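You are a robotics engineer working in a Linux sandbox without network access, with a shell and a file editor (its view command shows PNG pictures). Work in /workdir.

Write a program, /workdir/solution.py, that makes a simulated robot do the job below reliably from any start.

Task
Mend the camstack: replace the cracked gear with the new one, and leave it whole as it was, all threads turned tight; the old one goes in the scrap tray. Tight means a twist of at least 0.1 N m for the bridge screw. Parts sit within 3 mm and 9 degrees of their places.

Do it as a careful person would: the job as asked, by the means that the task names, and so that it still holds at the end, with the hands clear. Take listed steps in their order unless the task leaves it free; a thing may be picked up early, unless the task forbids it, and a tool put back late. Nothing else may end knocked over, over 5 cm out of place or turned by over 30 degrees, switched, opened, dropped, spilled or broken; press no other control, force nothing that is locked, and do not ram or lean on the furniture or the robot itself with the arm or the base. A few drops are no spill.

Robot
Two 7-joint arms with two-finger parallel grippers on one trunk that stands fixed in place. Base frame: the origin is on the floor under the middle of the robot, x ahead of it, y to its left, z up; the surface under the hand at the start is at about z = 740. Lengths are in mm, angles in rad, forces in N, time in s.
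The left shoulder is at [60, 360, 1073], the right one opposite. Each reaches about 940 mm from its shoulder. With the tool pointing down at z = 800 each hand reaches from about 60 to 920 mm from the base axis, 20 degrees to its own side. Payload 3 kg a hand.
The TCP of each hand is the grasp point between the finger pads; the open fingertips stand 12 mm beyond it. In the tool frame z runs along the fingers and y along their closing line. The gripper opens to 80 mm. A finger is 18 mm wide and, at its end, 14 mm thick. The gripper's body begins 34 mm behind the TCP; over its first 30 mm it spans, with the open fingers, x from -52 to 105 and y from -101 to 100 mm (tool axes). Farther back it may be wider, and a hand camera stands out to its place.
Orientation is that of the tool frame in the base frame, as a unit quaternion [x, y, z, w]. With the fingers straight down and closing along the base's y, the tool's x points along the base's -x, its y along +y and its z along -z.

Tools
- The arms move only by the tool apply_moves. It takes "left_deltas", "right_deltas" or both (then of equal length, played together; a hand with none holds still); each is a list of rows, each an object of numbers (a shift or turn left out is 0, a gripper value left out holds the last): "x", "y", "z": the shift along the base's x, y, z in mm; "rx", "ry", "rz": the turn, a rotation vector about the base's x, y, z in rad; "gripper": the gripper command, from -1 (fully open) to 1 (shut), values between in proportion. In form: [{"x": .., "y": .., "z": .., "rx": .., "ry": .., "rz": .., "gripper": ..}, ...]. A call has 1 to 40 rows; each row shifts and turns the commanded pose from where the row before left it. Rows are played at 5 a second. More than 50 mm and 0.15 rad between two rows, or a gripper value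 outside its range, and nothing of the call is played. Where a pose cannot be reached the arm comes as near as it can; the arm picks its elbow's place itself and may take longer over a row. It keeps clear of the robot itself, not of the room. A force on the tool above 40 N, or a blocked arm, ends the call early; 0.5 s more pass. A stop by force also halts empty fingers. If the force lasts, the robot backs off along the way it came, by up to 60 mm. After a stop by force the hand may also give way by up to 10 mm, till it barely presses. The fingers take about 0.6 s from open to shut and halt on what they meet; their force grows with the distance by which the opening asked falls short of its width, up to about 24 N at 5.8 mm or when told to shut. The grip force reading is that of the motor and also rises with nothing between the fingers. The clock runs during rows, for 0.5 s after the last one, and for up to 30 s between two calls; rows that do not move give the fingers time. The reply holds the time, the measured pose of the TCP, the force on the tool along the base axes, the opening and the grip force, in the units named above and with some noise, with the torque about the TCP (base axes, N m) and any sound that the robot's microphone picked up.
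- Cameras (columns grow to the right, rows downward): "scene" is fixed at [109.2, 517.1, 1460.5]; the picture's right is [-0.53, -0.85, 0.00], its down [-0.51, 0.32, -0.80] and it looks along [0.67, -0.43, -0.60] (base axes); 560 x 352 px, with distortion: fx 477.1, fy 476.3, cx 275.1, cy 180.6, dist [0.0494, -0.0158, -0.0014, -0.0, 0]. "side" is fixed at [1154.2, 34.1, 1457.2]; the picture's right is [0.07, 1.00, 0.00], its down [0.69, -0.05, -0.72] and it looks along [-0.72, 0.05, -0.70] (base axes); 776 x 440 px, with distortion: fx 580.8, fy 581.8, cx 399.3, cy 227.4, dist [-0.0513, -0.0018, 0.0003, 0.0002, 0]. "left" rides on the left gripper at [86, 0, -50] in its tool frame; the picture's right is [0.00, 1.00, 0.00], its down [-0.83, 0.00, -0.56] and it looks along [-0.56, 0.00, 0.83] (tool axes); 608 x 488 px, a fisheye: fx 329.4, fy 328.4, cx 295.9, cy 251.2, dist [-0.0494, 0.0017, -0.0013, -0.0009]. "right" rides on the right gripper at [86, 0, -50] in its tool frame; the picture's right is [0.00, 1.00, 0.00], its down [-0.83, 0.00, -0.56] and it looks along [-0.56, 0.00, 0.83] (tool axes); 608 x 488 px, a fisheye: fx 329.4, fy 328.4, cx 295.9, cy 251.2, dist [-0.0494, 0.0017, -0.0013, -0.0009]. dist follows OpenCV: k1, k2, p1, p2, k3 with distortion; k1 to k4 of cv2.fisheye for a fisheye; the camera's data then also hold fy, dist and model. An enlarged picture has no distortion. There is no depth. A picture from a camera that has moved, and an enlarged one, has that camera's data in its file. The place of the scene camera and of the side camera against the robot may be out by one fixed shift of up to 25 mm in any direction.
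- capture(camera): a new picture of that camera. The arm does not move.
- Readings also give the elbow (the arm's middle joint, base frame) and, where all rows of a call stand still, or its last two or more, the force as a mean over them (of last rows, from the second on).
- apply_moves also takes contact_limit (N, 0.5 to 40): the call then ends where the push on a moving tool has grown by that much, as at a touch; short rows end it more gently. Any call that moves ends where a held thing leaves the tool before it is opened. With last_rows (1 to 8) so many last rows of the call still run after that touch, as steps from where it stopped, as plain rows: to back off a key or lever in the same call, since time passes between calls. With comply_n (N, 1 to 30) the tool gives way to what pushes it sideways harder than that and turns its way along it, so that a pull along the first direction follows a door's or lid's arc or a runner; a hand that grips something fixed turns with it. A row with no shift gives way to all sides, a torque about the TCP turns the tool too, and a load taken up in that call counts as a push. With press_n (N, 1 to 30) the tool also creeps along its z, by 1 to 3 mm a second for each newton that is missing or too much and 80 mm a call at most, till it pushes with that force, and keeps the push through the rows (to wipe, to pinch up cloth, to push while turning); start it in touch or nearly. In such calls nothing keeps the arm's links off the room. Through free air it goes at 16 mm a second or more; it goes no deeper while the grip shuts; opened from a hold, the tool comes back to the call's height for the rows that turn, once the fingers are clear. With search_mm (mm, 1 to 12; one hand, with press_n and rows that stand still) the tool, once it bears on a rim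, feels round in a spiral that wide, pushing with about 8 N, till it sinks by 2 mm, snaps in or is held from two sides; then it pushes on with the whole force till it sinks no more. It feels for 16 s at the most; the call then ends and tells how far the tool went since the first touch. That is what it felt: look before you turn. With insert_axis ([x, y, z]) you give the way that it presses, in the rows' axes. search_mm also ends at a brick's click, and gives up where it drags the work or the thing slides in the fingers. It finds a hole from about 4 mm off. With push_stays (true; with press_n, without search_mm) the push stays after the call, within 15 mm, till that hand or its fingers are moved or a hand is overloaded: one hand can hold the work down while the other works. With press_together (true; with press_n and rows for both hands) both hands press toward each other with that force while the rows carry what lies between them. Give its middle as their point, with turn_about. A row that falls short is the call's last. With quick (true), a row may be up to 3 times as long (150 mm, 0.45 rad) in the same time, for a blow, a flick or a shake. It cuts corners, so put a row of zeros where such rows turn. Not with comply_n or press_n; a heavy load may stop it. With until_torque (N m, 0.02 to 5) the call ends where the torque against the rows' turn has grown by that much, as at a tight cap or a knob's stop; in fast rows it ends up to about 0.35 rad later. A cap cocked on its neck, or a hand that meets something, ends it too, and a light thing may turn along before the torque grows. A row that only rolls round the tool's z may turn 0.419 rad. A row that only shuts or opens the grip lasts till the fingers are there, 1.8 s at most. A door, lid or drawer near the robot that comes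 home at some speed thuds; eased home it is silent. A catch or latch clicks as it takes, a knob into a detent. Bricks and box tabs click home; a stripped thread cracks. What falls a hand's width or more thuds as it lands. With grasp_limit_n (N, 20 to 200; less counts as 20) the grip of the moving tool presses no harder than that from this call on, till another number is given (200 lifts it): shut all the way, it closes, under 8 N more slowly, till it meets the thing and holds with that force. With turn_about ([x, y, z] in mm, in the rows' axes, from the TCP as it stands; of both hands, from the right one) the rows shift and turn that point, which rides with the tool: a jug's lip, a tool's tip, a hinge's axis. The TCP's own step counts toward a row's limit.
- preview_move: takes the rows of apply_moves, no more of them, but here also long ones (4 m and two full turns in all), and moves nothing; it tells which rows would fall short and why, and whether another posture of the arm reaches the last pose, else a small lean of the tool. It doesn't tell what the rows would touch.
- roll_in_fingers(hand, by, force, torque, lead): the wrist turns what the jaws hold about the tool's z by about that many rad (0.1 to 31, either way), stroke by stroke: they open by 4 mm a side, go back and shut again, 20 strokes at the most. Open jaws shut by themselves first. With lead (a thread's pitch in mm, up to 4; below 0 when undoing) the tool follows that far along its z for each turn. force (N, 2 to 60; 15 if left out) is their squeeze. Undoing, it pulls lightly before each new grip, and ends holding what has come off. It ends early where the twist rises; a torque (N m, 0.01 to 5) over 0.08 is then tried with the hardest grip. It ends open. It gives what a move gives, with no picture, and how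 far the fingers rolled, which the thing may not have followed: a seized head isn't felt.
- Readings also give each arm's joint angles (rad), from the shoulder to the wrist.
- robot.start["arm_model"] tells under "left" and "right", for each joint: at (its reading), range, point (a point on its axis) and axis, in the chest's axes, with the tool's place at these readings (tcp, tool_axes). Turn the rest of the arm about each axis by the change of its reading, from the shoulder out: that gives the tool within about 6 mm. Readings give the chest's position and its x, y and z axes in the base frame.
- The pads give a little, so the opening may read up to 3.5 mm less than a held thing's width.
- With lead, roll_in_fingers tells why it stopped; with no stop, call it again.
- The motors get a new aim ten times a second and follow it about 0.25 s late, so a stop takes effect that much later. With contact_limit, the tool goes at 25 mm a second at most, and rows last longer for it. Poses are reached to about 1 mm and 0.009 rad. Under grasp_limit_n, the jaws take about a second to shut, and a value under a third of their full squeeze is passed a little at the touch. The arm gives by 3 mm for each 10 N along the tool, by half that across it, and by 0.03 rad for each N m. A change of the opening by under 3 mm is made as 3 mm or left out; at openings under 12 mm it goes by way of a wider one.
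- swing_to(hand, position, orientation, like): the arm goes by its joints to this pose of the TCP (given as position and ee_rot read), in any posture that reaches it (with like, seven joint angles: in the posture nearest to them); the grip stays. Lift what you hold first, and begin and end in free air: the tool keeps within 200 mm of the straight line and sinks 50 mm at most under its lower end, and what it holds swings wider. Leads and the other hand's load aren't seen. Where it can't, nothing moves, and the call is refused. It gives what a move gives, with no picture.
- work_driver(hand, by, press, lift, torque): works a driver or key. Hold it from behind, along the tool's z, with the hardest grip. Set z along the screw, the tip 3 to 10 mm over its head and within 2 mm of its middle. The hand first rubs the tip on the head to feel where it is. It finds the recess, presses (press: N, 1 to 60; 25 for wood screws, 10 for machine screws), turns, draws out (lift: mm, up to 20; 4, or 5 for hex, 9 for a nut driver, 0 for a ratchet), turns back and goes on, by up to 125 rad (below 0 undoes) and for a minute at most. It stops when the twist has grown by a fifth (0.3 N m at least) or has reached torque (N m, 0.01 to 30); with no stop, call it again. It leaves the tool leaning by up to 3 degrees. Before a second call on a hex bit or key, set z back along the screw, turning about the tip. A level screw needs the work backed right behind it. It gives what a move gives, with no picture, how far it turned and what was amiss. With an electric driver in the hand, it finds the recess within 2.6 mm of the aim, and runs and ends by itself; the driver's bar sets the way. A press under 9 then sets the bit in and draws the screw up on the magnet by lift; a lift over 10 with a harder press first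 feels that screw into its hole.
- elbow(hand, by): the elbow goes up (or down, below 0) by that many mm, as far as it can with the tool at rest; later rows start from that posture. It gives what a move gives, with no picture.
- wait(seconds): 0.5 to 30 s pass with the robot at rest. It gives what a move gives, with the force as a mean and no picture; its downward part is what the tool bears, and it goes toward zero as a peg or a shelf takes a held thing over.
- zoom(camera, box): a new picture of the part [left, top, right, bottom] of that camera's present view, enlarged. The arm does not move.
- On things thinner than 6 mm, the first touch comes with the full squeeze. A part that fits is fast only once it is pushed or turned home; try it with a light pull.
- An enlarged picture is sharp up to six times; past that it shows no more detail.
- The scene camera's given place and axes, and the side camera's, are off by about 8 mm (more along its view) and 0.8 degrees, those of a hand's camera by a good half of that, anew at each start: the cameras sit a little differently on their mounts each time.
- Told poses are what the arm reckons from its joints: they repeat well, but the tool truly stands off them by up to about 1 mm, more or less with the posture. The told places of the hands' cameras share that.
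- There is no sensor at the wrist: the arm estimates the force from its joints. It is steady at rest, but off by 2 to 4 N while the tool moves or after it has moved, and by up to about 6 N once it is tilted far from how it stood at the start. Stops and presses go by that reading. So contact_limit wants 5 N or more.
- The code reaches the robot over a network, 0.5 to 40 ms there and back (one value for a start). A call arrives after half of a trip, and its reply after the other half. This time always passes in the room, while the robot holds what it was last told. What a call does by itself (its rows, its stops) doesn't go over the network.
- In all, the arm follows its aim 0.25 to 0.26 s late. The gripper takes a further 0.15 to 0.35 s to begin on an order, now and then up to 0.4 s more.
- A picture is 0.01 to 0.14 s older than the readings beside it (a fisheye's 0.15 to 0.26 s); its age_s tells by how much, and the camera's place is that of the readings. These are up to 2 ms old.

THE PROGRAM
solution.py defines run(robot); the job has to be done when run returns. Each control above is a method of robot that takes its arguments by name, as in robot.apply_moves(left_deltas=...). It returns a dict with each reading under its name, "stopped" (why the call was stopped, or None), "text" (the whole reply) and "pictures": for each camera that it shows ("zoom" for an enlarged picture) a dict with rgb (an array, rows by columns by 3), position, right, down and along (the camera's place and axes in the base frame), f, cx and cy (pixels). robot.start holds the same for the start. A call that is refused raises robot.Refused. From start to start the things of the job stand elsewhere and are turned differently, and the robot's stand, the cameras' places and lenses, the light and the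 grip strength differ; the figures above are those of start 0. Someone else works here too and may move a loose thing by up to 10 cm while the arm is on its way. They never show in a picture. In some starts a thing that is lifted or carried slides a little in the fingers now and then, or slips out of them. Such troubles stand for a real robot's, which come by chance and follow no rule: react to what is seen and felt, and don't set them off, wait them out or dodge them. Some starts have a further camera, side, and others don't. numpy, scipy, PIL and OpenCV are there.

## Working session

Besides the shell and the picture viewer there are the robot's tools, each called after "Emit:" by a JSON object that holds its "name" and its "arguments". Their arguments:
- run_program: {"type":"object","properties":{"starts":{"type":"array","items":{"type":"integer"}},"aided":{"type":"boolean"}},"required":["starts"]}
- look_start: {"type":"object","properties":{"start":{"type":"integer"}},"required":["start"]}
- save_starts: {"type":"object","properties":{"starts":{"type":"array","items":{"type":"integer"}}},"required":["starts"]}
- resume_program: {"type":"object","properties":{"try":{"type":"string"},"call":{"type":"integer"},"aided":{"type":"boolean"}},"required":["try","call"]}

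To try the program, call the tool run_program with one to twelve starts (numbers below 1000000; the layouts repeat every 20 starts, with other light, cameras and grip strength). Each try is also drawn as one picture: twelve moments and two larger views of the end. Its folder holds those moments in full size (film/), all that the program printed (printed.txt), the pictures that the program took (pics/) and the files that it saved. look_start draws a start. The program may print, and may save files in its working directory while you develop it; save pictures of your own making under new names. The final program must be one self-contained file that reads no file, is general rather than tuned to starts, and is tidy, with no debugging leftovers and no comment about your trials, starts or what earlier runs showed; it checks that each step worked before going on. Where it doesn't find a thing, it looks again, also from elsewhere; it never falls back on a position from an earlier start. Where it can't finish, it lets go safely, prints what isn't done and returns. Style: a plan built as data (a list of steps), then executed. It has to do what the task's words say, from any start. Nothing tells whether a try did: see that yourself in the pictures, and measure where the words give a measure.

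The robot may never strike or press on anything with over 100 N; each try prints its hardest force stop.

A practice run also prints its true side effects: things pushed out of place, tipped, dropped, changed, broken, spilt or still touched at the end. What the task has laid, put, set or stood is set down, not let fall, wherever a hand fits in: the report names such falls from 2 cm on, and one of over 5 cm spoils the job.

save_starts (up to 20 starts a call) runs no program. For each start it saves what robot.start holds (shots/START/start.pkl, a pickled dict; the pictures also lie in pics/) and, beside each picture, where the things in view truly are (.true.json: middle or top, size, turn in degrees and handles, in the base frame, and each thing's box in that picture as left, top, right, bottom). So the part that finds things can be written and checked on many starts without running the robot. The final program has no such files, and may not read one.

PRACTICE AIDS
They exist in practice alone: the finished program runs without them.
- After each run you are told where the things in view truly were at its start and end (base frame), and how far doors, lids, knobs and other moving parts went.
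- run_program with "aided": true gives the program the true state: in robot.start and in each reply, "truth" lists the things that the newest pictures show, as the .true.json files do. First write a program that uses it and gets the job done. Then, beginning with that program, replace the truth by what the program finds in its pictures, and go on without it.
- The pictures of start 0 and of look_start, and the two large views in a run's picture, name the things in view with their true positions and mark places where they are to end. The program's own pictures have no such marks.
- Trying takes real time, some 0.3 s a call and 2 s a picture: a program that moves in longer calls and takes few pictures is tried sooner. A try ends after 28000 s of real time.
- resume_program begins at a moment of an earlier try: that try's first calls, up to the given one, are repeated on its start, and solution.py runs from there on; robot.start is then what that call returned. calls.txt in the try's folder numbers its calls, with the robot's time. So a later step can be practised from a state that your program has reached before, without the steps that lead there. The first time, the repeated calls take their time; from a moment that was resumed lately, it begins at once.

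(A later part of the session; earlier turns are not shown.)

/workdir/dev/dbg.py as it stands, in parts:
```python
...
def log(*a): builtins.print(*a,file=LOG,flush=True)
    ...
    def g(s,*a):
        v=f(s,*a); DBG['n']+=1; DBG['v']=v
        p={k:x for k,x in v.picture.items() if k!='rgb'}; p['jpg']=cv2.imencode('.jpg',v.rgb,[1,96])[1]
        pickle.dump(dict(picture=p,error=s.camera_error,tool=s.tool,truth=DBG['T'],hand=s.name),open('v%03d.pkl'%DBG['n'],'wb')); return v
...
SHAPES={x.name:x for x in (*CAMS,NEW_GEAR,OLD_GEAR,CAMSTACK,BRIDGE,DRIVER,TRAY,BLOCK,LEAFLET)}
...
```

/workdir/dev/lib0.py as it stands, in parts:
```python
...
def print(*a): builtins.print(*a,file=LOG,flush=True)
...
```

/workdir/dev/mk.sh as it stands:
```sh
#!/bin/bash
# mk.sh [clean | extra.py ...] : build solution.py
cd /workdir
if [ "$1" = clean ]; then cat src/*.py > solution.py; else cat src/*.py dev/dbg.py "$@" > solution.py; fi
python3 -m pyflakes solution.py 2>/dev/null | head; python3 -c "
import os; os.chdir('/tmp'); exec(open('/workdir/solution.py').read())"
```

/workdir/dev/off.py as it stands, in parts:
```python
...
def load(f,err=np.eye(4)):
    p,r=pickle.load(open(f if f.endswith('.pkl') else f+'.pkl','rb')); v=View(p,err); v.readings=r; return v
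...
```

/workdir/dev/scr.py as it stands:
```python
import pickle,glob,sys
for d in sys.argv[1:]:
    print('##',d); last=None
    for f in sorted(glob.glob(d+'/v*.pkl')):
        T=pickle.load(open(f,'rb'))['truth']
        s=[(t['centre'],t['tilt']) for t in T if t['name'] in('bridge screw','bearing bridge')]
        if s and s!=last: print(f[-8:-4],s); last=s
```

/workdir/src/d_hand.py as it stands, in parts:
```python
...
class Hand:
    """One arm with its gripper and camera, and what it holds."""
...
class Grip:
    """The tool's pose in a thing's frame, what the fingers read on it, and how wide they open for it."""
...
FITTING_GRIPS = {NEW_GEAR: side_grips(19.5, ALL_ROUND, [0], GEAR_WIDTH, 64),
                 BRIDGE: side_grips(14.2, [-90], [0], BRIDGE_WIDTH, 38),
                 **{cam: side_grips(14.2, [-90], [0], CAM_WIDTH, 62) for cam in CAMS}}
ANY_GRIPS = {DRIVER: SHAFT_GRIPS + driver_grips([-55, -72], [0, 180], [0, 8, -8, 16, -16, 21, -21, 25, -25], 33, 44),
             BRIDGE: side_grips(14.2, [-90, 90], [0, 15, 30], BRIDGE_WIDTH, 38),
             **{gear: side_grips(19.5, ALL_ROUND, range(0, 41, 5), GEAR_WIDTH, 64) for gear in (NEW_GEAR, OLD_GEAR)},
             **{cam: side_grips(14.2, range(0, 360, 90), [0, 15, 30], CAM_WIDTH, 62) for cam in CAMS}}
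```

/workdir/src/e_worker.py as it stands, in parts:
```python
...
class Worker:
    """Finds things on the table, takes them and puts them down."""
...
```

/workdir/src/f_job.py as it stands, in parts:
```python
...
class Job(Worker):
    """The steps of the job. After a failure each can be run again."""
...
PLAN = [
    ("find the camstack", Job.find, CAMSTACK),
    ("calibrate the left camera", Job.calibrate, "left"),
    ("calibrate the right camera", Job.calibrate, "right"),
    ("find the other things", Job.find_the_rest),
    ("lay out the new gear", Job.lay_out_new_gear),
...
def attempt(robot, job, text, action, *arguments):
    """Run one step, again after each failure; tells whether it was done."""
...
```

```bash
cd /workdir; awk '/== step 23 /,/== step -1 /' runs/024_start8/log.txt | cut -c1-260 | head -120
```

```text
== step 23 tighten the left screw t 1445.6 call 424
      #425 l mv (781.3 48.0 867.0 y-68.5 l0.2) err [-0.8  0.4 -0.5] 0.5 w 0.0 F [0.7, 0.4, 0.3] 
      #426 l mv (480.0 400.0 1060.0 y-39.5 l0.0) err [ 0.9 -0.6  0. ] 0.1 w 0.0 F [0.2, 0.6, -0.2] 
      #427 r mv (560.0 -20.0 950.0 y-160.0 l90.0) err [-1.2  1.1  1.7] 0.2 w 5.0 F [4.1, -0.8, 1.5] 
    v078 r inspect screwdriver 0.70 OK g0/15(0.70) (553.7 -19.3 976.5 y-168.4) moved [-3.   0.5  1.8] [-0.3  0.7  0. ] T[552.0, -21.0, 972.0] y-163 t85 in tool [24.8 -1.4 -4.9]
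      #429 r mv (560.7 -19.9 950.1 y-159.7 l91.6) err [ 0.  -0.3 -0.8] 0.1 w 5.0 F [4.3, 0.3, 1.6] 
      #430 l mv (555.3 -22.0 1106.9 y-159.8 l0.0) err [ 0.8 -0.5 -1. ] 0.2 w 53.5 F [0.1, 0.0, -1.3] 
      #431 l mv (555.3 -22.0 1096.9 y-159.8 l0.0) err [-0.4  0.5  0.8] 0.3 w 53.5 F [0.9, 0.1, -0.1] 
      #432 l mv (555.3 -22.0 1033.9 y-159.8 l0.0) err [0.1 0.5 1.5] 0.2 w 53.5 F [0.2, 0.5, 2.7] 
      #435 r mv (485.6 -47.6 947.3 y-159.5 l91.6) err [ 0.1  0.  -0.1] 0.0 w 30.1 F [5.1, 0.1, 1.2] 
      #436 r mv (480.0 -400.0 1060.0 y39.6 l0.0) err [-0.3  0.1 -0.5] 0.3 w 30.1 F [0.3, -0.3, -1.8] 
      #437 l mv (780.4 125.9 1030.7 y-63.0 l0.0) err [-0.9 -0.   0.1] 0.3 w 31.9 F [-0.1, 0.6, -1.4] 
    v080 l inspect screwdriver 0.73 OK (778.2 128.6 967.1 y-135.7) moved [-1.4  2.7  4.3] [-0.2 -0.1  0. ] T[780.0, 124.0, 964.0] y-70 t87 in tool [ 3.1  0.3 63.6]
      #439 l mv (781.7 123.6 1020.4 y-63.0 l0.0) err [ 0.5 -0.7 -0.5] 0.3 w 31.9 F [-0.6, -0.1, 0.3] 
      #440 l mv (781.7 123.6 1010.3 y-63.0 l0.0) err [-0.6 -0.1  0.3] 0.4 w 31.9 F [-0.3, 0.8, -0.8] 
      #441 l mv (781.1 123.5 988.6 y-63.1 l0.4) err [ 0.7 -0.2 11.9] 0.0 w 31.9 F [0.8, 0.0, -0.6] touch
      #442 l mv (781.8 123.3 1008.5 y-63.1 l0.4) err [-0.4  0.1 -0.8] 0.0 w 31.9 F [0.3, -0.1, -0.7] 
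    feel 4.14
    v081 l inspect tip of the screwdriver 0.61 OK (781.0 127.0 939.9 y-45.4) moved [ 0.4  0.8 -0. ] [0. 0. 0.] 
    v082 l inspect bridge 0.85 OK (780.9 100.2 822.7 y0.2) moved [ 0.7 -0.1  0. ] [0. 0. 0.] T[780.0, 100.0, 827.0] y-90 t0
      #445 l mv (781.3 122.8 1014.5 y-63.0 l0.0) err [0.3 0.6 0. ] 0.3 w 31.9 F [0.0, -0.1, -0.7] 
      #446 l mv (782.0 148.8 1014.5 y-61.1 l0.0) err [-0.5 -0.1  0.2] 0.3 w 31.9 F [-0.7, 0.2, -0.3] 
      #447 l mv (782.0 148.8 1010.5 y-61.1 l0.0) err [0.3 0.3 0. ] 0.6 w 31.9 F [-0.5, 0.2, 0.2] 
  #448 work_driver {'hand': 'left', 'by': 9, 'press': 10, 'lift': 4, 'torque': 0.3} t 1514.3 (779.2 151.0 1001.0 y177.9 l0.7) w 31.9 | the twist has grown | ['turned: 0.89']
      #449 l mv (779.2 151.0 1031.0 y177.9 l0.7) err [ 0.3  0.2 -0.2] 0.1 w 31.9 F [0.4, 0.2, -0.2] 
== step 24 tighten the right screw t 1515.2 call 449
      #450 l mv (781.7 71.6 1030.5 y-66.6 l0.0) err [-1.2 -0.5  0.6] 0.4 w 31.9 F [0.1, 0.6, -0.9] 
    v084 l inspect screwdriver 0.72 OK g0/10(0.72) (779.4 74.1 967.6 y-178.2) moved [-0.3  0.3  4.3] [ 0.2  0.2 -0. ] T[781.0, 69.0, 964.0] y-72 t87 in tool [ 3.4  0.  63.5]
      #452 l mv (782.3 70.9 1020.2 y-66.6 l0.0) err [ 1.   0.5 -0.3] 0.4 w 31.9 F [0.0, -0.3, -0.8] 
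      #453 l mv (782.3 70.9 1010.2 y-66.6 l0.0) err [-1.4  0.1  0.1] 0.3 w 31.9 F [-0.2, 0.3, -1.8] 
      #454 l mv (780.9 71.0 988.3 y-66.5 l0.2) err [ 0.9 -0.7 11.9] 0.0 w 31.9 F [0.2, 0.7, -0.4] touch
      #455 l mv (781.8 70.3 1008.2 y-66.5 l0.2) err [ 0.   0.5 -0.3] 0.0 w 31.9 F [-0.2, 1.1, -1.3] 
    feel 4.02
    v085 l inspect tip of the screwdriver 0.69 OK (783.1 68.5 940.4 y-177.5) moved [ 2.4 -5.3  0. ] [0. 0. 0.] 
    v086 l inspect bridge 0.86 OK (780.7 100.3 822.7 y0.2) moved [0.4 0.  0. ] [ 0.  0. -0.] T[780.0, 100.0, 827.0] y-90 t0
      #458 l mv (780.0 76.2 1014.2 y-66.6 l0.0) err [0.  0.6 0.2] 0.3 w 31.9 F [0.0, 0.1, -1.0] 
      #459 l mv (780.5 50.2 1014.2 y-68.4 l0.0) err [ 0.6 -0.  -0.7] 0.4 w 31.9 F [-0.7, 0.3, -0.7] 
      #460 l mv (780.5 50.2 1010.2 y-68.4 l0.0) err [ 0.2 -1.   0.4] 0.4 w 31.9 F [0.0, 1.2, -1.2] 
  #461 work_driver {'hand': 'left', 'by': 9, 'press': 10, 'lift': 4, 'torque': 0.3} t 1566.1 (782.6 55.1 1004.7 y159.0 l1.1) w 31.9 | it turns freely and follows no thread | ['turned: 6.161']
      #462 l mv (782.6 55.1 1034.7 y159.0 l1.1) err [-0.7  0.6  0.4] 0.5 w 31.9 F [0.7, 0.4, -0.2] 
!! FAILED tighten the right screw : the right screw is not tight yet (it turns freely and follows no thread) t 1567.3
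      #463 l mv (782.4 70.9 1030.2 y-66.6 l0.0) err [ 1.2 -1.   0.7] 0.5 w 31.9 F [0.3, 0.1, -1.9] 
    v088 l inspect screwdriver 0.74 OK (782.0 73.0 967.7 y165.7) moved [-0.2 -0.1  4.3] [-0.1 -0.   0. ] T[784.0, 68.0, 964.0] y-76 t87 in tool [ 3.4 -0.2 63.2]
      #465 l mv (782.3 71.0 1019.9 y-66.6 l0.0) err [-1.8 -0.  -1.3] 0.4 w 31.9 F [0.5, 0.9, -1.1] 
      #466 l mv (782.3 71.0 1009.9 y-66.6 l0.0) err [0.9 0.5 0.5] 0.3 w 31.9 F [1.3, 1.2, -0.5] 
      #467 l mv (783.2 71.5 988.4 y-66.8 l0.3) err [ 0.3 -0.3 11.8] 0.0 w 31.9 F [0.1, 1.6, 0.6] touch
      #468 l mv (783.5 71.2 1008.2 y-66.8 l0.3) err [-0.1 -0.1 -0.3] 0.1 w 31.9 F [0.2, 0.8, -2.2] 
    feel 4.31
    v089 l inspect tip of the screwdriver 0.68 OK (784.3 70.1 940.4 y172.6) moved [ 2.5 -4.2 -0. ] [0. 0. 0.] 
    v090 l inspect bridge 0.87 OK (780.7 100.4 822.7 y0.2) moved [0.5 0.2 0. ] [0. 0. 0.] T[780.0, 100.0, 827.0] y-90 t0
      #471 l mv (779.8 75.2 1014.2 y-66.6 l0.0) err [ 0.3 -0.1  0.2] 0.3 w 31.9 F [-0.3, -0.2, -2.5] 
      #472 l mv (780.4 49.4 1014.2 y-68.4 l0.0) err [-0.3  0.5  0.1] 0.6 w 31.9 F [-0.3, 0.3, -2.0] 
      #473 l mv (780.4 49.4 1010.2 y-68.4 l0.0) err [-0.2  0.3 -0.1] 0.4 w 31.9 F [-0.1, 0.6, -1.0] 
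  #474 work_driver {'hand': 'left', 'by': 9, 'press': 10, 'lift': 4, 'torque': 0.3} t 1624.9 (780.2 61.3 1005.3 y162.1 l1.0) w 31.9 | it turns freely and follows no thread | ['turned: 8.308']
      #475 l mv (780.2 61.3 1035.3 y162.1 l1.0) err [-0.1  0.1  0.4] 0.0 w 31.9 F [-0.4, 0.8, -1.2] 
!! FAILED tighten the right screw : the right screw is not tight yet (it turns freely and follows no thread) t 1625.8
      #476 l mv (782.3 71.0 1030.2 y-66.6 l0.0) err [-1.   0.2  0.6] 0.3 w 31.9 F [-0.4, 1.5, -1.1] 
    v092 l inspect screwdriver 0.72 OK (780.0 74.9 967.4 y134.2) moved [0.1 0.4 4.1] [ 0.3 -0.  -0. ] T[782.0, 70.0, 964.0] y-74 t87 in tool [ 3.8  0.4 63.4]
      #478 l mv (782.2 70.0 1020.1 y-66.6 l0.0) err [ 0.9 -0.6 -0.8] 0.1 w 31.9 F [-0.8, 0.5, -0.3] 
      #479 l mv (782.2 70.0 1010.1 y-66.6 l0.0) err [0.5 1.1 0.9] 0.1 w 31.9 F [-0.6, 0.6, -2.0] 
      #480 l mv (782.7 71.1 989.0 y-66.5 l0.0) err [-0.3  0.  11.2] 0.2 w 31.9 F [0.5, 1.0, -0.5] touch
      #481 l mv (782.4 71.1 1008.2 y-66.5 l0.2) err [-0.3 -1.   0.2] 0.0 w 31.9 F [-0.6, 0.3, -1.3] 
    feel 4.11
    v093 l inspect tip of the screwdriver 0.60 OK (782.1 71.8 940.9 y124.7) moved [ 1.3 -2.1 -0. ] [0. 0. 0.] 
    v094 l inspect bridge 0.87 OK (780.7 100.4 822.7 y0.2) moved [0.4 0.1 0. ] [0. 0. 0.] T[780.0, 100.0, 827.0] y-90 t0
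      #484 l mv (780.9 72.1 1014.2 y-66.6 l0.0) err [-0.4  0.3  0.5] 0.5 w 31.9 F [-0.5, -0.3, -0.9] 
      #485 l mv (781.4 46.2 1014.2 y-68.4 l0.0) err [ 0.2  0.4 -1.6] 0.4 w 31.9 F [0.1, 1.5, -1.4] 
      #486 l mv (781.4 46.2 1010.2 y-68.4 l0.0) err [1.  0.3 1. ] 0.3 w 31.9 F [-0.4, 1.5, -1.3] 
  #487 work_driver {'hand': 'left', 'by': 9, 'press': 10, 'lift': 4, 'torque': 0.3} t 1650.5 (777.0 48.5 1001.2 y-126.6 l1.2) w 31.9 | the twist has grown | ['turned: 0.349']
      #488 l mv (777.0 48.5 1031.2 y-126.6 l1.2) err [0.6 0.2 0.4] 0.0 w 31.9 F [0.0, -0.7, -1.5] 
== step 25 put the screwdriver back t 1651.4 call 488
      #489 l mv (552.2 -22.5 1042.3 y-160.0 l0.5) err [-0.3 -0.5 -0.7] 0.1 w 31.9 F [0.1, 0.7, -0.5] 
    v096 l inspect screwdriver 0.76 OK (554.9 -21.5 977.6 y51.7) moved [-0.2  0.7  3.6] [ 0.1 -0.2 -0. ] T[550.0, -23.0, 975.0] y-167 t87 in tool [ 3.9 -0.4 63.9]
      #491 l mv (552.4 -22.4 1038.8 y-160.0 l0.8) err [0.  0.9 0.1] 0.3 w 31.9 F [-1.1, 0.3, -1.1] 
      #492 r mv (485.5 -47.3 948.0 y-159.7 l91.6) err [-0.  -0.5 -1. ] 0.3 w 30.1 F [4.4, -0.4, 2.2] 
      #493 r mv (560.7 -19.9 950.1 y-159.7 l91.6) err [ 0.9 -0.   0.7] 0.4 w 30.1 F [4.6, -0.6, 1.7] 
      #496 r mv (485.5 -47.3 948.0 y-159.7 l91.6) err [-0.6  0.1 -0.1] 0.3 w 30.1 F [5.0, -0.1, 2.1] 
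!! FAILED put the screwdriver back : the right hand did not get hold of the screwdriver t 1669.5
      #497 r mv (480.0 -400.0 1060.0 y39.6 l0.0) err [-0.8  0.5  0.3] 0.3 w 30.1 F [0.8, -0.1, -1.1] 
      #498 l mv (552.4 -22.4 1038.8 y-160.0 l0.8) err [ 0.5 -0.1 -0.3] 0.3 w 31.9 F [0.9, 0.6, -1.9] 
    v098 l inspect screwdriver 0.75 OK (555.5 -21.0 975.2 y44.6) moved [-0.2  0.5  0.7] [-0.  -0.4 -0. ] T[549.0, -23.0, 971.0] y-164 t86 in tool [ 3.8 -0.3 63.2]
      #500 l mv (552.8 -22.3 1038.1 y-160.0 l1.1) err [-1.8 -1.1  0.3] 0.4 w 31.9 F [0.5, 0.9, -1.7] 
      #501 r mv (485.5 -47.3 948.0 y-159.7 l91.6) err [-0.7  0.6  0. ] 0.4 w 30.1 F [3.9, -0.2, 2.3] 
      #502 r mv (560.7 -19.9 950.1 y-159.7 l91.6) err [-0.2 -1.1 -0.4] 0.2 w 30.1 F [4.7, -0.5, 1.8] 
      #505 r mv (485.5 -47.3 948.0 y-159.7 l91.6) err [0.4 0.3 0.2] 0.2 w 30.1 F [4.4, -0.2, 2.6] 
!! FAILED put the screwdriver back : the right hand did not get hold of the screwdriver t 1693.2
      #506 r mv (480.0 -400.0 1060.0 y39.6 l0.0) err [-0.9  1.   0.9] 0.4 w 30.1 F [1.0, 0.1, -0.6] 
      #507 l mv (552.8 -22.3 1038.1 y-160.0 l1.1) err [ 0.8 -0.9 -0.7] 0.1 w 31.9 F [0.5, 0.3, -0.1] 
    v100 l inspect screwdriver 0.74 OK (555.4 -21.9 974.1 y97.5) moved [-0.7  0.7  0. ] [ 0.1 -0.  -0. ] T[550.0, -24.0, 970.0] y-165 t85 in tool [ 3.5 -0.5 63.2]
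      #509 l mv (553.2 -22.1 1038.1 y-160.0 l1.2) err [-0.7 -1.   0.2] 0.2 w 31.9 F [0.5, 0.3, 0.2] 
      #510 r mv (485.5 -47.3 948.0 y-159.7 l91.6) err [0.7 0.4 0.6] 0.3 w 30.1 F [4.6, -0.3, 2.6] 
      #511 r mv (560.7 -19.9 950.1 y-159.7 l91.6) err [-0.4 -0.  -0.7] 0.2 w 30.1 F [4.2, 0.7, 1.4] 
      #514 r mv (485.5 -47.3 948.0 y-159.7 l91.6) err [ 0.1 -0.4  0.3] 0.2 w 30.1 F [4.2, 0.2, 2.0] 
!! FAILED put the screwdriver back : the right hand did not get hold of the screwdriver t 1716.9
      #515 r mv (480.0 -400.0 1060.0 y39.6 l0.0) err [-1.2  0.2  0. ] 0.4 w 30.1 F [0.9, -0.2, -1.0] 
      #516 l mv (553.2 -22.1 1038.1 y-160.0 l1.2) err [0.3 1.5 0.3] 0.3 w 31.9 F [-0.2, 0.4, -0.6] 
    v102 l inspect screwdriver 0.75 OK (555.3 -19.9 975.1 y-151.4) moved [-0.1  0.5  0. ] [-0.2  0.5 -0. ] T[549.0, -22.0, 971.0] y-161 t85 in tool [ 3.5 -0.2 63.2]
      #518 l mv (552.6 -22.3 1038.0 y-160.0 l0.7) err [-0.8 -0.9 -0.5] 0.3 w 31.9 F [-0.3, 0.5, -0.1] 
      #519 r mv (485.5 -47.3 948.0 y-159.7 l91.6) err [-0.  -0.   0.4] 0.2 w 30.1 F [5.0, 0.1, 0.9] 
      #520 r mv (560.7 -19.9 950.1 y-159.7 l91.6) err [ 0.1 -0.5 -0.3] 0.3 w 30.1 F [5.1, -0.9, 2.7] 
      #523 r mv (485.5 -47.3 948.0 y-159.7 l91.6) err [-0.2  0.1  0.1] 0.3 w 30.1 F [4.7, -0.6, 2.8] 
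!! FAILED put the screwdriver back : the right hand did not get hold of the screwdriver t 1741.0
      #524 r mv (480.0 -400.0 1060.0 y39.6 l0.0) err [-1.1  1.6  0.4] 0.4 w 30.1 F [0.4, 0.0, -0.1] 
      #525 l mv (552.6 -22.3 1038.0 y-160.0 l0.7) err [ 0.6 -0.2  0.5] 0.2 w 31.9 F [-0.1, -0.3, -1.4] 
    v104 l inspect screwdriver 0.75 OK (555.5 -21.2 975.2 y106.9) moved [-0.4  0.5 -0.1] [ 0.1 -0.  -0. ] T[549.0, -23.0, 971.0] y-165 t85 in tool [ 3.4 -0.3 63.3]
      #527 l mv (552.8 -22.3 1038.1 y-160.0 l0.7) err [-0.3  0.7 -0.3] 0.4 w 31.9 F [-0.3, -0.4, -1.1] 
      #528 r mv (485.5 -47.3 948.0 y-159.7 l91.6) err [-0.   0.4 -0.2] 0.5 w 30.1 F [4.0, -0.9, 2.0] 
      #529 r mv (560.7 -19.9 950.1 y-159.7 l91.6) err [-0.9 -0.   0.2] 0.2 w 30.1 F [4.0, -1.4, 3.0] 
      #532 r mv (485.5 -47.3 948.0 y-159.7 l91.6) err [ 0.7 -0.2  0. ] 0.5 w 30.1 F [4.3, -0.8, 1.9] 
!! FAILED put the screwdriver back : the right hand did not get hold of the screwdriver t 1765.2
      #533 r mv (480.0 -400.0 1060.0 y39.6 l0.0) err [-0.8  0.9  0.4] 0.4 w 30.1 F [0.2, -0.4, -0.6] 
      #534 l mv (552.8 -22.3 1038.1 y-160.0 l0.7) err [ 0.2 -1.4 -0. ] 0.3 w 31.9 F [0.2, 1.6, -1.3] 
    v106 l inspect screwdriver 0.75 OK (554.9 -22.3 974.8 y149.1) moved [-0.4  0.6  0. ] [-0.   0.2  0. ] T[549.0, -24.0, 971.0] y-166 t85 in tool [ 3.2 -0.5 63.3]
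      #536 l mv (552.8 -22.3 1038.1 y-160.0 l0.5) err [-0.4  0.2 -0.3] 0.1 w 31.9 F [1.6, 0.7, -1.2] 
      #537 r mv (485.5 -47.3 948.0 y-159.7 l91.6) err [-0.3 -0.4  0. ] 0.4 w 30.1 F [4.4, -0.6, 1.9] 
      #538 r mv (560.7 -19.9 950.1 y-159.7 l91.6) err [ 0.   0.2 -0.1] 0.3 w 30.1 F [4.5, -0.9, 2.0] 
      #541 r mv (485.5 -47.3 948.0 y-159.7 l91.6) err [-0.1 -0.3 -0.3] 0.5 w 30.1 F [5.6, 0.6, 2.2] 
!! FAILED put the screwdriver back : the right hand did not get hold of the screwdriver t 1789.8
== step -1 lay down what the hands hold t 1789.8 call 541
```

```bash
cd /workdir; for s in 0 5 8 10 11 12 13 15 16; do python3 dev/scr.py runs/024_start$s | grep -A1 -E '##|84[345].0\], ' | grep -v -- '--' | grep -v v001| cut -c1-200; done; grep -h -B1 "STOP" runs/024_start{0,11,15}/log.txt | cut -c1-200; python3 - <<'E'
import pickle
s=pickle.load(open('/workdir/shots/0/start.pkl','rb'))
for h in('left','right'):
    print(h,[ (j['at'],j['range']) for j in s['arm_model'][h]['joints']] if 'joints' in s['arm_model'][h] else s['arm_model'][h])
print([k for k in s])
E
```

```text
## runs/024_start0
v075 [([681.0, 102.0, 844.0], 0), ([681.0, 153.0, 844.0], 0), ([681.0, 49.0, 844.0], 0)]
v076 [([680.0, 100.0, 827.0], 0), ([680.0, 152.0, 831.0], 0), ([680.0, 48.0, 831.0], 0)]
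## runs/024_start5
v071 [([678.0, 100.0, 845.0], 0), ([678.0, 153.0, 844.0], 0), ([677.0, 49.0, 844.0], 0)]
v072 [([680.0, 100.0, 827.0], 0), ([680.0, 152.0, 831.0], 0), ([680.0, 48.0, 831.0], 0)]
## runs/024_start8
v075 [([781.0, 100.0, 845.0], 0), ([781.0, 152.0, 844.0], 0), ([781.0, 47.0, 844.0], 0)]
v076 [([780.0, 100.0, 827.0], 0), ([780.0, 152.0, 831.0], 0), ([780.0, 48.0, 831.0], 0)]
## runs/024_start10
v076 [([781.0, 51.0, 844.0], 0), ([781.0, 103.0, 844.0], 0), ([780.0, -1.0, 843.0], 0)]
v078 [([780.0, 50.0, 827.0], 0), ([780.0, 102.0, 831.0], 0), ([780.0, -2.0, 831.0], 0)]
## runs/024_start11
v068 [([680.0, 101.0, 843.0], 0), ([681.0, 152.0, 843.0], 0), ([681.0, 48.0, 843.0], 0)]
v070 [([680.0, 100.0, 827.0], 0), ([680.0, 152.0, 831.0], 0), ([680.0, 48.0, 831.0], 0)]
## runs/024_start12
v065 [([731.0, 50.0, 844.0], 0), ([733.0, 102.0, 844.0], 0), ([732.0, -2.0, 844.0], 0)]
v067 [([730.0, 51.0, 827.0], 0), ([730.0, 102.0, 831.0], 0), ([730.0, -2.0, 831.0], 0)]
## runs/024_start13
v067 [([730.0, 50.0, 845.0], 0), ([731.0, 101.0, 845.0], 0), ([730.0, -2.0, 844.0], 0)]
v068 [([730.0, 50.0, 827.0], 0), ([730.0, 102.0, 831.0], 0), ([730.0, -2.0, 831.0], 0)]
## runs/024_start15
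v068 [([732.0, 100.0, 844.0], 0), ([733.0, 151.0, 844.0], 0), ([733.0, 47.0, 844.0], 0)]
v070 [([730.0, 100.0, 827.0], 0), ([730.0, 152.0, 831.0], 0), ([730.0, 48.0, 831.0], 0)]
## runs/024_start16
v076 [([680.0, 102.0, 844.0], 0), ([681.0, 154.0, 844.0], 0), ([681.0, 50.0, 844.0], 0)]
v078 [([680.0, 100.0, 827.0], 0), ([680.0, 152.0, 831.0], 0), ([680.0, 48.0, 831.0], 0)]
    v053 l inspect cracked gear 0.82 OK (481.5 439.3 781.4 y-0.3) moved [ 0.7 -0.8  1.6] [ 0.1 -0.5 -0.1] T[482.0, 440.0, 787.0] y-90 t0 in tool [-1.3  0.9 13.5]
      #237 l mv (472.4 440.0 745.2 y-179.7 l39.7) err [ 0.2  0.4 10. ] 0.2 w 50.8 F [-0.5, -1.7, -0.4] STOP stopped in row 11 (left hand): the force on the tool passed its limit at 40 N (the readings 
--
    v050 l inspect cracked gear 0.83 OK (479.9 440.3 779.6 y-0.6) moved [ 0.6 -0.5  0.2] [ 0.1 -0.4  0.1] T[480.0, 441.0, 786.0] y-90 t0 in tool [-1.3  0.5 13.7]
      #231 l mv (472.3 440.1 745.3 y179.2 l39.4) err [-0.1  0.2  9.8] 0.4 w 50.6 F [1.9, -1.2, -0.8] STOP stopped in row 11 (left hand): the force on the tool passed its limit at 40 N (the readings ar
left {'at': [0.15499, -0.17209, 0.10926, 2.18131, 0.02077, 1.1315, 0.25429], 'range': [[-2.86234, 2.86234], [-1.72788, 1.72788], [-2.86234, 2.86234], [0.10472, 3.03687], [-2.86234, 2.86234], [-0.57596, 3.12414], [-3.64774, 2.07694]], 'point': [[60.0, 360.0, 0.0], [60.0, 360.0, 0.0], [6.5, 368.4, 311.3], [85.0, 347.0, 325.4], [454.9, 249.2, 236.7], [454.9, 249.2, 236.7], [540.1, 227.1, 129.7]], 'axis': [[0.0, 0.0, -1.0], [0.1544, 0.988, 0.0], [0.1692, -0.0264, -0.9852], [0.2597, 0.9655, 0.0187], [-0.876, 0.2274, 0.4253], [0.2511, 0.968, -0.0002], [0.0, 0.0002, 1.0]], 'slides': [False, False, False, False, False, False, False], 'tcp': [540.1, 227.1, 29.7], 'tool_axes': [[-1.0, -0.0005, 0.0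], [-0.0005, 1.0, -0.0002], [0.0, -0.0002, -1.0]]}
right {'at': [0.15429, -0.15621, 0.10053, 2.26875, 0.01763, 1.02852, 0.2433], 'range': [[-2.86234, 2.86234], [-1.72788, 1.72788], [-2.86234, 2.86234], [0.10472, 3.03687], [-2.86234, 2.86234], [-0.57596, 3.12414], [-3.64774, 2.07694]], 'point': [[60.0, -360.0, 0.0], [60.0, -360.0, 0.0], [11.4, -367.6, 312.2], [90.3, -346.9, 324.9], [450.3, -255.6, 197.4], [450.3, -255.6, 197.4], [535.7, -234.4, 90.4]], 'axis': [[0.0, 0.0, 1.0], [-0.1537, 0.9881, 0.0], [-0.1538, -0.0239, 0.9878], [-0.2509, 0.9679, -0.0156], [0.8311, 0.2071, -0.5161], [-0.2422, 0.9702, -0.0005], [0.0, -0.0006, -1.0]], 'slides': [False, False, False, False, False, False, False], 'tcp': [535.7, -234.4, -9.6], 'tool_axes': [[-1.0, -0.0013, 0.0], [-0.0013, 1.0, -0.0006], [0.0, -0.0006, -1.0]]}
['stopped', 'text', 'time_s', 'left_position', 'left_ee_rot', 'left_ft_force', 'left_ft_torque', 'left_grip_width', 'left_gripper_force', 'left_joint angles', 'left_elbow', 'right_position', 'right_ee_rot', 'right_ft_force', 'right_ft_torque', 'right_grip_width', 'right_gripper_force', 'right_joint angles', 'right_elbow', 'chest position', 'chest axes', 'pictures', 'arm_model']
```

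```bash
cd /workdir; for s in 0 2 5 15 8; do echo "## $s"; grep -B4 -A3 "FAILED unscrew.*reach" runs/024_start$s/log.txt | cut -c1-200; done; echo; awk '/== step 19 /,/== step 20 /' runs/024_start16/log.txt | cut -c1-230;  awk '/== step 18 /,/== step 19 /' runs/024_start0/log.txt | cut -c1-230
```

```text
## 0
      #101 r mv (560.6 -19.9 949.9 y-159.8 l91.6) err [ 0.4 -0.8 -0.6] 0.1 w 29.4 F [-1.8, -1.1, 0.2] 
      #104 l mv (562.1 -20.9 1100.2 y-166.3 l0.7) err [-0.4 -0.4  0. ] 0.0 w 54.2 F [-0.5, -1.1, 0.4] 
      #105 l mv (480.0 400.0 1060.0 y-39.5 l0.0) err [ 0.1 -0.4 -0.3] 0.2 w 54.2 F [0.7, -0.9, 0.4] 
      #106 r mv (480.0 -400.0 1060.0 y39.6 l0.0) err [ 66.6 312.2 -90.2] 142.4 w 5.3 F [-1.1, 0.2, -0.7] SHORT
!! FAILED unscrew the left screw : the right hand did not get to its aim (out of reach) t 263.8
      #107 r mv (480.0 -400.0 1060.0 y39.6 l0.0) err [-1.2  0.5  0.6] 0.3 w 5.3 F [-0.5, 0.3, -0.8] 
      #108 l mv (679.6 151.6 867.4 y-63.6 l0.0) err [ 0.4 -0.4 -0.3] 0.3 w 0.0 F [-0.7, 0.7, -0.1] 
      #109 l mv (679.6 151.6 861.3 y-63.6 l0.0) err [ 0.4 -0.3  0.6] 0.3 w 0.0 F [-1.8, -0.2, 1.4] 
## 2
      #94 r mv (560.4 -20.0 950.0 y-159.8 l90.9) err [-0.2  0.4 -0.8] 0.1 w 29.7 F [1.2, -0.9, 1.3] 
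      #97 l mv (562.0 -19.7 1100.4 y-160.0 l0.6) err [-0.5  0.  -0.4] 0.3 w 53.9 F [1.3, -0.3, 0.0] 
      #98 l mv (480.0 400.0 1060.0 y-39.6 l0.0) err [-0.2 -0.4  0.2] 0.4 w 53.9 F [1.7, -0.6, 0.7] 
      #99 r mv (480.0 -400.0 1060.0 y39.5 l0.0) err [ 63.9 301.7 -87.3] 138.2 w 4.9 F [0.7, 0.6, 0.2] SHORT
!! FAILED unscrew the left screw : the right hand did not get to its aim (out of reach) t 316.4
      #100 r mv (480.0 -400.0 1060.0 y39.5 l0.0) err [-1.4  0.1  0.5] 0.4 w 4.9 F [0.2, -0.3, -0.7] 
      #101 l mv (730.2 102.0 867.5 y-66.1 l0.0) err [-0.3  0.4 -0.6] 0.2 w 0.0 F [1.1, 0.3, -0.4] 
      #102 l mv (730.2 102.0 861.4 y-66.1 l0.0) err [0.7 0.8 0.3] 0.3 w 0.0 F [1.4, 0.2, -0.4] 
## 5
      #81 r mv (560.3 -20.0 949.9 y-159.6 l90.9) err [-0.1 -0.3 -0.1] 0.2 w 29.5 F [1.5, -3.1, -0.2] 
      #84 l mv (562.0 -19.5 1097.8 y-165.5 l0.2) err [-0.2 -0.1  0.7] 0.0 w 54.2 F [1.2, 0.6, -0.5] 
      #85 l mv (480.0 400.0 1060.0 y-39.6 l0.0) err [ 0.5 -0.3 -0.2] 0.5 w 54.2 F [1.7, -2.1, -1.5] 
      #86 r mv (480.0 -400.0 1060.0 y39.6 l0.0) err [ 64.5 306.2 -88.2] 140.0 w 5.3 F [1.0, -1.5, -0.4] SHORT
!! FAILED unscrew the left screw : the right hand did not get to its aim (out of reach) t 235.4
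      #87 r mv (480.0 -400.0 1060.0 y39.6 l0.0) err [-0.2  0.3  0.3] 0.6 w 5.3 F [0.2, 0.0, -1.4] 
      #88 l mv (678.6 152.1 867.4 y-63.6 l0.0) err [-0.5 -0.1 -0.4] 0.3 w 0.0 F [0.9, 0.1, -0.3] 
      #89 l mv (678.6 152.1 861.2 y-63.6 l0.0) err [0.5 0.1 0.3] 0.3 w 0.0 F [1.4, -0.5, 0.4] 
## 15
      #96 r mv (559.9 -19.9 950.0 y-160.4 l89.8) err [ 0.6 -0.4 -0.3] 0.2 w 30.1 F [-1.7, -2.7, 1.2] 
      #99 l mv (559.5 -21.3 1098.2 y-160.5 l1.0) err [0.  0.5 0.3] 0.1 w 54.1 F [-0.8, -0.4, -0.4] 
      #100 l mv (480.0 400.0 1060.0 y-39.5 l0.0) err [-0.6  0.2 -0.1] 0.1 w 54.1 F [-3.5, 0.5, -1.4] 
      #101 r mv (480.0 -400.0 1060.0 y39.6 l0.0) err [ 63.4 301.1 -86.7] 137.3 w 5.5 F [0.8, -1.1, -0.9] SHORT
!! FAILED unscrew the left screw : the right hand did not get to its aim (out of reach) t 266.2
      #102 r mv (480.0 -400.0 1060.0 y39.6 l0.0) err [1.1 1.6 0.6] 0.4 w 5.5 F [0.8, 0.5, 0.4] 
      #103 l mv (730.4 151.7 866.9 y-62.3 l0.0) err [ 0.3 -0.2  0.2] 0.2 w 0.0 F [0.1, -1.0, -1.0] 
      #104 l mv (730.4 151.7 860.8 y-62.3 l0.0) err [0.1 0.2 0.2] 0.2 w 0.0 F [-0.8, 0.0, 0.9] 
## 8
      #166 r mv (560.3 -20.0 950.0 y-159.6 l90.8) err [-0.4 -0.2  0.2] 0.3 w 30.1 F [4.2, 1.2, 3.1] 
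      #169 l mv (555.1 -21.3 1101.7 y-159.7 l0.8) err [-0.1  0.   0.9] 0.0 w 53.8 F [0.7, 1.1, 0.6] 
      #170 l mv (480.0 400.0 1060.0 y-39.5 l0.0) err [ 0.2 -0.5 -1.2] 0.1 w 53.8 F [0.5, 0.6, -0.4] 
      #171 r mv (480.0 -400.0 1060.0 y39.6 l0.0) err [ 63.5 306.2 -88.2] 139.5 w 5.4 F [3.9, 0.8, 0.0] SHORT
!! FAILED unscrew the right screw : the right hand did not get to its aim (out of reach) t 668.3
      #172 r mv (480.0 -400.0 1060.0 y39.6 l0.0) err [ 1.7 -0.3  0.2] 0.3 w 5.2 F [1.3, 0.8, -1.6] 
      #173 l mv (780.5 48.3 867.1 y-68.4 l0.0) err [-0.6 -0.7 -1. ] 0.3 w 0.0 F [0.1, 0.3, 0.4] 
      #174 l mv (780.5 48.3 861.0 y-68.4 l0.0) err [-0.5  0.3  0.9] 0.1 w 0.0 F [0.0, 0.5, 0.9] 

== step 19 put on the blue cam t 838.6 call 323
   pick left blue cam (600.8 260.1 754.6 y-89.7 l0.0)
      #324 l mv (600.8 260.1 867.9 y-89.7 l0.0) err [0.1 0.  0.1] 0.3 w 68.8 F [-0.3, 0.1, -0.4] 
      #325 l mv (600.8 260.1 844.6 y-89.7 l0.0) err [-0.2  0.   0.5] 0.3 w 68.8 F [-1.4, 1.6, 0.5] 
    v069 l inspect blue cam 0.90 OK (600.2 260.4 740.4 y0.3) moved [-0.6  0.4  0. ] [ 0.  0. -0.] T[600.0, 260.0, 746.0] y-90 t0
      #327 l mv (600.2 260.4 799.6 y-89.7 l0.0) err [-0.2 -0.4 -0.5] 0.5 w 61.9 F [-0.4, 1.5, 0.5] 
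      #328 l mv (600.2 260.4 754.6 y-89.7 l0.0) err [ 0.1  0.3 -0.7] 0.4 w 61.9 F [0.3, 1.8, 1.4] 
   picked w 48.1
      #330 l mv (600.4 260.7 869.6 y-89.8 l0.3) err [-0.2 -0.4  0.1] 0.3 w 48.3 F [-1.3, 0.6, -0.3] 
      #331 l mv (681.0 102.1 869.6 y-89.6 l0.3) err [-0.2  0.2 -0. ] 0.1 w 48.3 F [-1.8, 2.2, -0.3] 
      #332 l mv (681.0 102.1 854.6 y-89.6 l0.3) err [ 0.2  0.1 -0.2] 0.1 w 48.3 F [-0.1, 1.2, 1.0] 
    v070 l inspect blue cam 0.82 OK (682.9 102.2 841.2 y0.5) moved [1.9 0.2 1. ] [-0.6  0.2 -0.1] T[681.0, 101.0, 845.0] y-90 t1 in tool [ 0.   1.7 13.2]
      #334 l mv (680.8 101.8 853.6 y-89.6 l0.6) err [-0.   0.4  0.6] 0.5 w 48.3 F [0.5, 0.6, 1.2] 
      #335 l mv (680.8 102.2 823.6 y-89.6 l0.6) err [-0.5 -0.4  5.9] 0.0 w 48.3 F [-1.6, 1.4, 0.1] touch
  #336 apply_moves {'press_n': 8, 'search_mm': 3} t 861.4 (679.6 101.3 825.9 y-89.7 l1.1) w 48.1 | stopped in row 10 (left hand): it sank and bears again, or is held from two sides; the commanded pose is now the measured one | ['t
      #337 l mv (679.6 101.3 823.6 y-89.7 l1.1) err [ 0.1 -0.1  2.2] 0.0 w 48.1 F [-1.4, 1.8, 5.8] 
      #339 l mv (677.7 101.1 915.9 y-89.7 l1.2) err [-0.4 -0.3 -2.1] 0.0 w 55.2 F [-0.7, 0.9, 0.3] 
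    v071 l inspect blue cam 0.93 OK (680.5 99.0 811.4 y0.3) moved [-0.3 -2.9  0. ] [ 0.   0.  -0.3] T[679.0, 100.0, 817.0] y-90 t0
!! FAILED put on the blue cam : the blue cam is not on its seat t 865.3
   pick left blue cam (680.5 99.0 825.6 y-89.7 l0.0)
      #341 l mv (680.5 99.0 915.6 y-89.7 l0.0) err [ 0.3  0.4 -0.7] 0.3 w 69.1 F [-2.0, 1.3, -0.5] 
    v072 l inspect blue cam 0.92 OK (680.3 100.4 811.4 y0.3) moved [-0.2  1.4  0. ] [0. 0. 0.] T[679.0, 100.0, 817.0] y-90 t0
      #343 l mv (680.3 100.4 870.6 y-89.7 l0.0) err [-0.6  0.4  0.3] 0.3 w 62.2 F [-0.6, 0.6, 0.0] 
      #344 l mv (680.3 100.4 825.6 y-89.7 l0.0) err [ 0.2 -0.3  0.4] 0.1 w 62.2 F [-0.7, 0.8, 0.3] 
   picked w 48.3
      #346 l mv (680.5 100.1 869.9 y-89.7 l0.1) err [0.2 0.  0.3] 0.0 w 48.3 F [-1.2, 0.2, -0.7] 
      #347 l mv (681.0 101.6 869.9 y-89.4 l0.1) err [ 0.2  0.1 -0.2] 0.2 w 48.3 F [-0.5, 0.7, 0.7] 
      #348 l mv (681.0 101.6 854.9 y-89.4 l0.1) err [-0.9  0.   0.2] 0.1 w 48.3 F [-1.0, 1.1, 0.0] 
    v073 l inspect blue cam 0.79 OK (681.7 102.5 842.3 y0.8) moved [1.8 0.5 1.7] [0.2 0.1 0.2] T[680.0, 102.0, 846.0] y-89 t0 in tool [ 0.9  1.6 12.8]
      #350 l mv (680.8 101.1 853.2 y-89.7 l0.3) err [ 0.7 -0.6 -0.1] 0.4 w 48.3 F [-1.8, 0.5, -0.6] 
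      #351 l mv (681.5 100.5 823.2 y-89.7 l0.2) err [-0.6  0.1  9.8] 0.0 w 48.3 F [-2.7, 0.2, 0.1] touch
  #352 apply_moves {'press_n': 8, 'search_mm': 3} t 880.3 (680.4 100.7 825.9 y-89.7 l0.2) w 48.3 | stopped in row 10 (left hand): it sank and bears again, or is held from two sides; the commanded pose is now the measured one | ['t
      #353 l mv (680.4 100.7 823.2 y-89.7 l0.2) err [ 0.  -0.1  2.7] 0.0 w 48.3 F [-0.8, 1.1, -0.2] touch
      #355 l mv (680.7 100.6 915.9 y-89.7 l0.2) err [-0.1 -0.7 -0.4] 0.0 w 55.4 F [-0.3, 0.5, 0.2] 
    v074 l inspect blue cam 0.91 OK (681.4 101.0 811.4 y0.3) moved [ 0.6 -0.9  0. ] [ 0.   0.  -0.3] T[680.0, 101.0, 817.0] y-90 t0
== step 20 put on the bridge t 884.2 call 356
== step 18 put on the green cam t 773.6 call 286
   pick left green cam (460.4 339.9 754.2 y-89.3 l0.0)
      #287 l mv (460.4 339.9 867.8 y-89.3 l0.0) err [-0.1 -0.1 -0.4] 0.3 w 68.8 F [-0.1, 0.8, 0.5] 
      #288 l mv (460.4 339.9 844.2 y-89.3 l0.0) err [-0.  0. -0.] 0.1 w 68.8 F [1.3, 0.4, 1.3] 
    v064 l inspect green cam 0.83 OK (460.1 339.3 740.0 y0.6) moved [-0.3 -0.6  0. ] [ 0.   0.  -0.1] T[460.0, 341.0, 746.0] y-90 t0
      #290 l mv (460.1 339.3 799.2 y-89.4 l0.0) err [ 0.  -0.8 -0.1] 0.1 w 62.0 F [0.8, -1.0, 0.7] 
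      #291 l mv (460.1 339.3 754.2 y-89.4 l0.0) err [0.4 0.6 0.6] 0.1 w 62.0 F [-0.8, 0.5, 0.0] 
      #294 l mv (460.9 340.2 844.8 y-89.4 l0.1) err [-0.5 -0.  -0.5] 0.1 w 62.0 F [0.8, -1.5, -1.2] 
!! FAILED put on the green cam : the fingers did not get hold of the green cam t 785.6
   pick left green cam (460.1 339.3 754.2 y-89.4 l0.0)
      #295 l mv (460.4 340.2 867.4 y-89.4 l0.2) err [-0.1 -0.1  0.5] 0.1 w 69.1 F [0.1, -0.4, 1.4] 
      #296 l mv (460.1 339.3 867.4 y-89.4 l0.0) err [ 0.3 -0.1 -0.5] 0.2 w 69.1 F [0.1, -0.4, 0.7] 
      #297 l mv (460.1 339.3 844.2 y-89.4 l0.0) err [-0.1  0.1  0.3] 0.2 w 69.1 F [-0.1, 0.7, 0.2] 
    v065 l inspect green cam 0.06 NO (455.9 332.7 740.0 y2.1) moved [-4.2 -6.6  0. ] [0.  0.  1.5] T[546.0, 381.0, 746.0] y-90 t0
!! FAILED put on the green cam : the green cam is not where it was t 788.8
      #299 l mv (460.0 339.4 867.4 y-89.4 l0.2) err [ 0.3  0.1 -0.3] 0.3 w 80.0 F [-0.3, 1.3, 0.2] 
      #300 l mv (590.0 230.0 1090.0 y0.0 l0.0) err [-0.2 -0.2  0.1] 0.2 w 80.0 F [0.5, 0.2, 0.0] 
    v067 l inspect green cam 0.86 OK (544.8 380.6 740.0 y-0.4) moved [-0.2  0.6  0. ] [ 0.   0.  -0.9] T[546.0, 381.0, 746.0] y-90 t0
   pick left green cam (544.8 380.6 754.2 y-90.4 l0.0)
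      #303 l mv (544.8 380.6 867.4 y-90.4 l0.0) err [ 0.2  0.6 -0.5] 0.3 w 69.1 F [-0.1, -1.1, 1.4] 
      #304 l mv (544.8 380.6 844.2 y-90.4 l0.0) err [-0.  -0.2 -0. ] 0.2 w 69.1 F [-1.1, 0.4, 1.0] 
    v068 l inspect green cam 0.85 OK (545.4 379.9 740.0 y-0.3) moved [ 0.6 -0.7  0. ] [0.  0.  0.1] T[546.0, 381.0, 746.0] y-90 t0
      #306 l mv (545.4 379.9 799.2 y-90.3 l0.0) err [-0.1  0.6  0.5] 0.2 w 62.0 F [0.4, -0.3, 0.7] 
      #307 l mv (545.4 379.9 754.2 y-90.3 l0.0) err [-0.1 -0.1 -0.3] 0.3 w 62.0 F [-1.3, 0.1, 1.8] 
   picked w 49.0
      #309 l mv (545.3 379.7 868.9 y-90.6 l0.0) err [0.8 0.4 0. ] 0.0 w 49.0 F [0.5, -0.4, 0.5] 
      #310 l mv (679.8 99.3 868.9 y-90.1 l0.0) err [-0.1 -1.1  0. ] 0.2 w 49.0 F [-0.3, -0.1, -0.9] 
      #311 l mv (679.8 99.3 853.9 y-90.1 l0.0) err [-0.1  1.4  0.1] 0.1 w 49.0 F [0.2, -1.3, -0.1] 
    v069 l inspect green cam 0.79 OK (679.4 101.0 840.9 y0.3) moved [-0.5  0.1  0.8] [0.1 0.2 0. ] T[680.0, 102.0, 846.0] y-90 t0 in tool [ 0.3 -0.4 13.1]
      #313 l mv (679.9 99.3 853.1 y-90.1 l0.2) err [-0.2 -0.1 -0.2] 0.2 w 49.0 F [1.2, -0.8, 0.2] 
      #314 l mv (679.7 99.2 812.1 y-90.0 l0.2) err [ 0.4 -0.6  1.8] 0.1 w 49.0 F [-1.0, -0.4, 3.0] 
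      #316 l mv (680.0 98.7 902.2 y-90.0 l0.1) err [-0.4 -0.3  0.7] 0.0 w 55.8 F [-0.2, 0.1, -1.3] 
    v070 l inspect green cam 0.89 OK (680.3 98.9 800.0 y0.4) moved [ 0.4 -0.7  0. ] [0.  0.  0.1] T[680.0, 100.0, 806.0] y-90 t0
== step 19 put on the blue cam t 820.8 call 317
```

```bash
cd /workdir; cat > dev/res.py <<'E'
# res.py RUN_DIR STEP [body.py] : prints dev code that restores the state before STEP and runs body(robot, job) or the rest of the plan
import sys,base64,zlib
d,n=sys.argv[1],int(sys.argv[2])
call=[l.split()[-1] for l in open(f'/workdir/runs/{d}/log.txt') if l.startswith(f'== step {n} ')][0]
print('resume',d,'call',call,file=sys.stderr)
print('import base64,zlib\nST=pickle.loads(zlib.decompress(base64.b64decode(%r)))'%base64.b64encode(zlib.compress(open(f'/workdir/runs/{d}/state{n:02d}.pkl','rb').read())))
print(f'''FIRST={n}; DBG['calls']={call}
def restore(robot):
    r=dict(robot.start)
    if 'left_position' not in r: r=robot.wait(seconds=0.5); DBG['calls']+=1
    class R:
        def __getattr__(s,k): return getattr(robot,k)
    rb=R(); rb.start={{**r,'pictures':{{n:{{**h['lens'],'rgb':np.zeros(h['size'],np.uint8)}} for n,h in zip(('left','right'),ST['hands'])}}}}
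    job=Job(rb); job.table=ST['table']; job.places.update({{SHAPES[k]:v for k,v in ST['places'].items()}}); job.strayed={{SHAPES[k] for k in ST['strayed']}}
    vars(job).update(ST['extra'])
    for hand,h in zip(job.hands,ST['hands']):
        hand.camera_error,hand.mount,hand.held=h['error'],h['mount'],h['held']; hand.load=h['load'] and SHAPES[h['load']]
        if h['grip']:
            same=[g for gs in (*FITTING_GRIPS.values(),*ANY_GRIPS.values()) for g in gs if np.allclose(g.tool,h['grip']['tool']) and g.width==h['grip']['width']]
            hand.grip=same[0] if same else Grip(**h['grip'])
    return job
def body(robot,job):
    for step in PLAN[FIRST:]:
        if not attempt(robot,job,*step): break
def run(robot): body(robot,restore(robot))
''')
if len(sys.argv)>3: print(open(sys.argv[3]).read())
E
cat > dev/x1.py <<'E'
def screws(job):
    job.left.call('capture',camera='left')
    return [(t['name'][-6:],t['centre'],t['tilt'],t['yaw']) for t in DBG['T'] if t['name'] in('bridge screw','bearing bridge')]
_play=Hand.play
def play(s,rows,**k):
    r=_play(s,rows,**k); x=[l for l in r['text'].split('\n') if not l.startswith(('time_s','left_','right_','chest','left joints','right joints','stopped'))]
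    if x: log('       text',x)
    return r
Hand.play=play
_let=Worker.let_go
def let_go(s,hand):
    log('before opening',screws(s)); _let(s,hand)
Worker.let_go=let_go
def body(robot,job):
    attempt(robot,job,*PLAN[20]); log(screws(job))
E
python3 dev/res.py 024_start2 20 dev/x1.py > /tmp/r.py && dev/mk.sh /tmp/r.py
```

```text
resume 024_start2 call 324
```

Emit:
{"name": "resume_program", "arguments": {"try": "024_start2", "call": 324, "aided": true}}

```text
start 2: the program ran to its end; ended at 908 s after 17 calls; force stops 1, the hardest at 40 N; side effects: cs driver is still touched; picture: runs/025_start2/film.png
truly, at the start (base frame, mm): new gear middle [631.0, -13.0, 747.0], turned 80.0 degrees; red zigzag cam middle [730.0, 50.0, 783.0], turned -90.0 degrees; yellow scallop cam middle [730.0, 50.0, 794.0], turned -90.0 degrees; green blind hem cam middle [730.0, 50.0, 805.0], turned -90.0 degrees; blue wave cam middle [730.0, 50.0, 816.0], turned -90.0 degrees; bearing bridge middle [730.0, 50.0, 827.0], turned -90.0 degrees; bridge screw middle [730.0, 102.0, 826.0], turned -90.0 degrees; bridge screw middle [730.0, -2.0, 826.0], turned -90.0 degrees; cracked gear middle [730.0, 50.0, 771.0], turned -90.0 degrees; scrap top [627.0, -205.0, 744.0], turned 0.0 degrees; scrap tray middle [627.0, -205.0, 754.0], turned 0.0 degrees; screw block middle [720.0, 370.0, 745.0], turned 0.0 degrees; cross screwdriver middle [794.0, -227.0, 755.0], turned 120.0 degrees
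truly, at the end (base frame, mm): new gear middle [730.0, 50.0, 771.0], turned 90.0 degrees; red zigzag cam middle [730.0, 50.0, 784.0], turned -91.0 degrees; yellow scallop cam middle [730.0, 51.0, 795.0], turned -90.0 degrees; green blind hem cam middle [730.0, 51.0, 806.0], turned -90.0 degrees; blue wave cam middle [730.0, 51.0, 817.0], turned -90.0 degrees; bearing bridge middle [730.0, 51.0, 827.0], turned -90.0 degrees; bridge screw middle [730.0, 102.0, 831.0], turned -113.0 degrees; bridge screw middle [730.0, -2.0, 831.0], turned -169.0 degrees; cracked gear middle [599.0, 319.0, 747.0], turned -90.0 degrees; scrap top [627.0, -205.0, 744.0], turned 0.0 degrees; cross screwdriver middle [464.0, -412.0, 1060.0], turned 39.0 degrees; leaflet middle [972.0, 164.0, 873.0], turned -107.0 degrees; scrap tray middle [627.0, -205.0, 754.0], turned 0.0 degrees; screw block middle [720.0, 370.0, 745.0], turned 0.0 degrees
```

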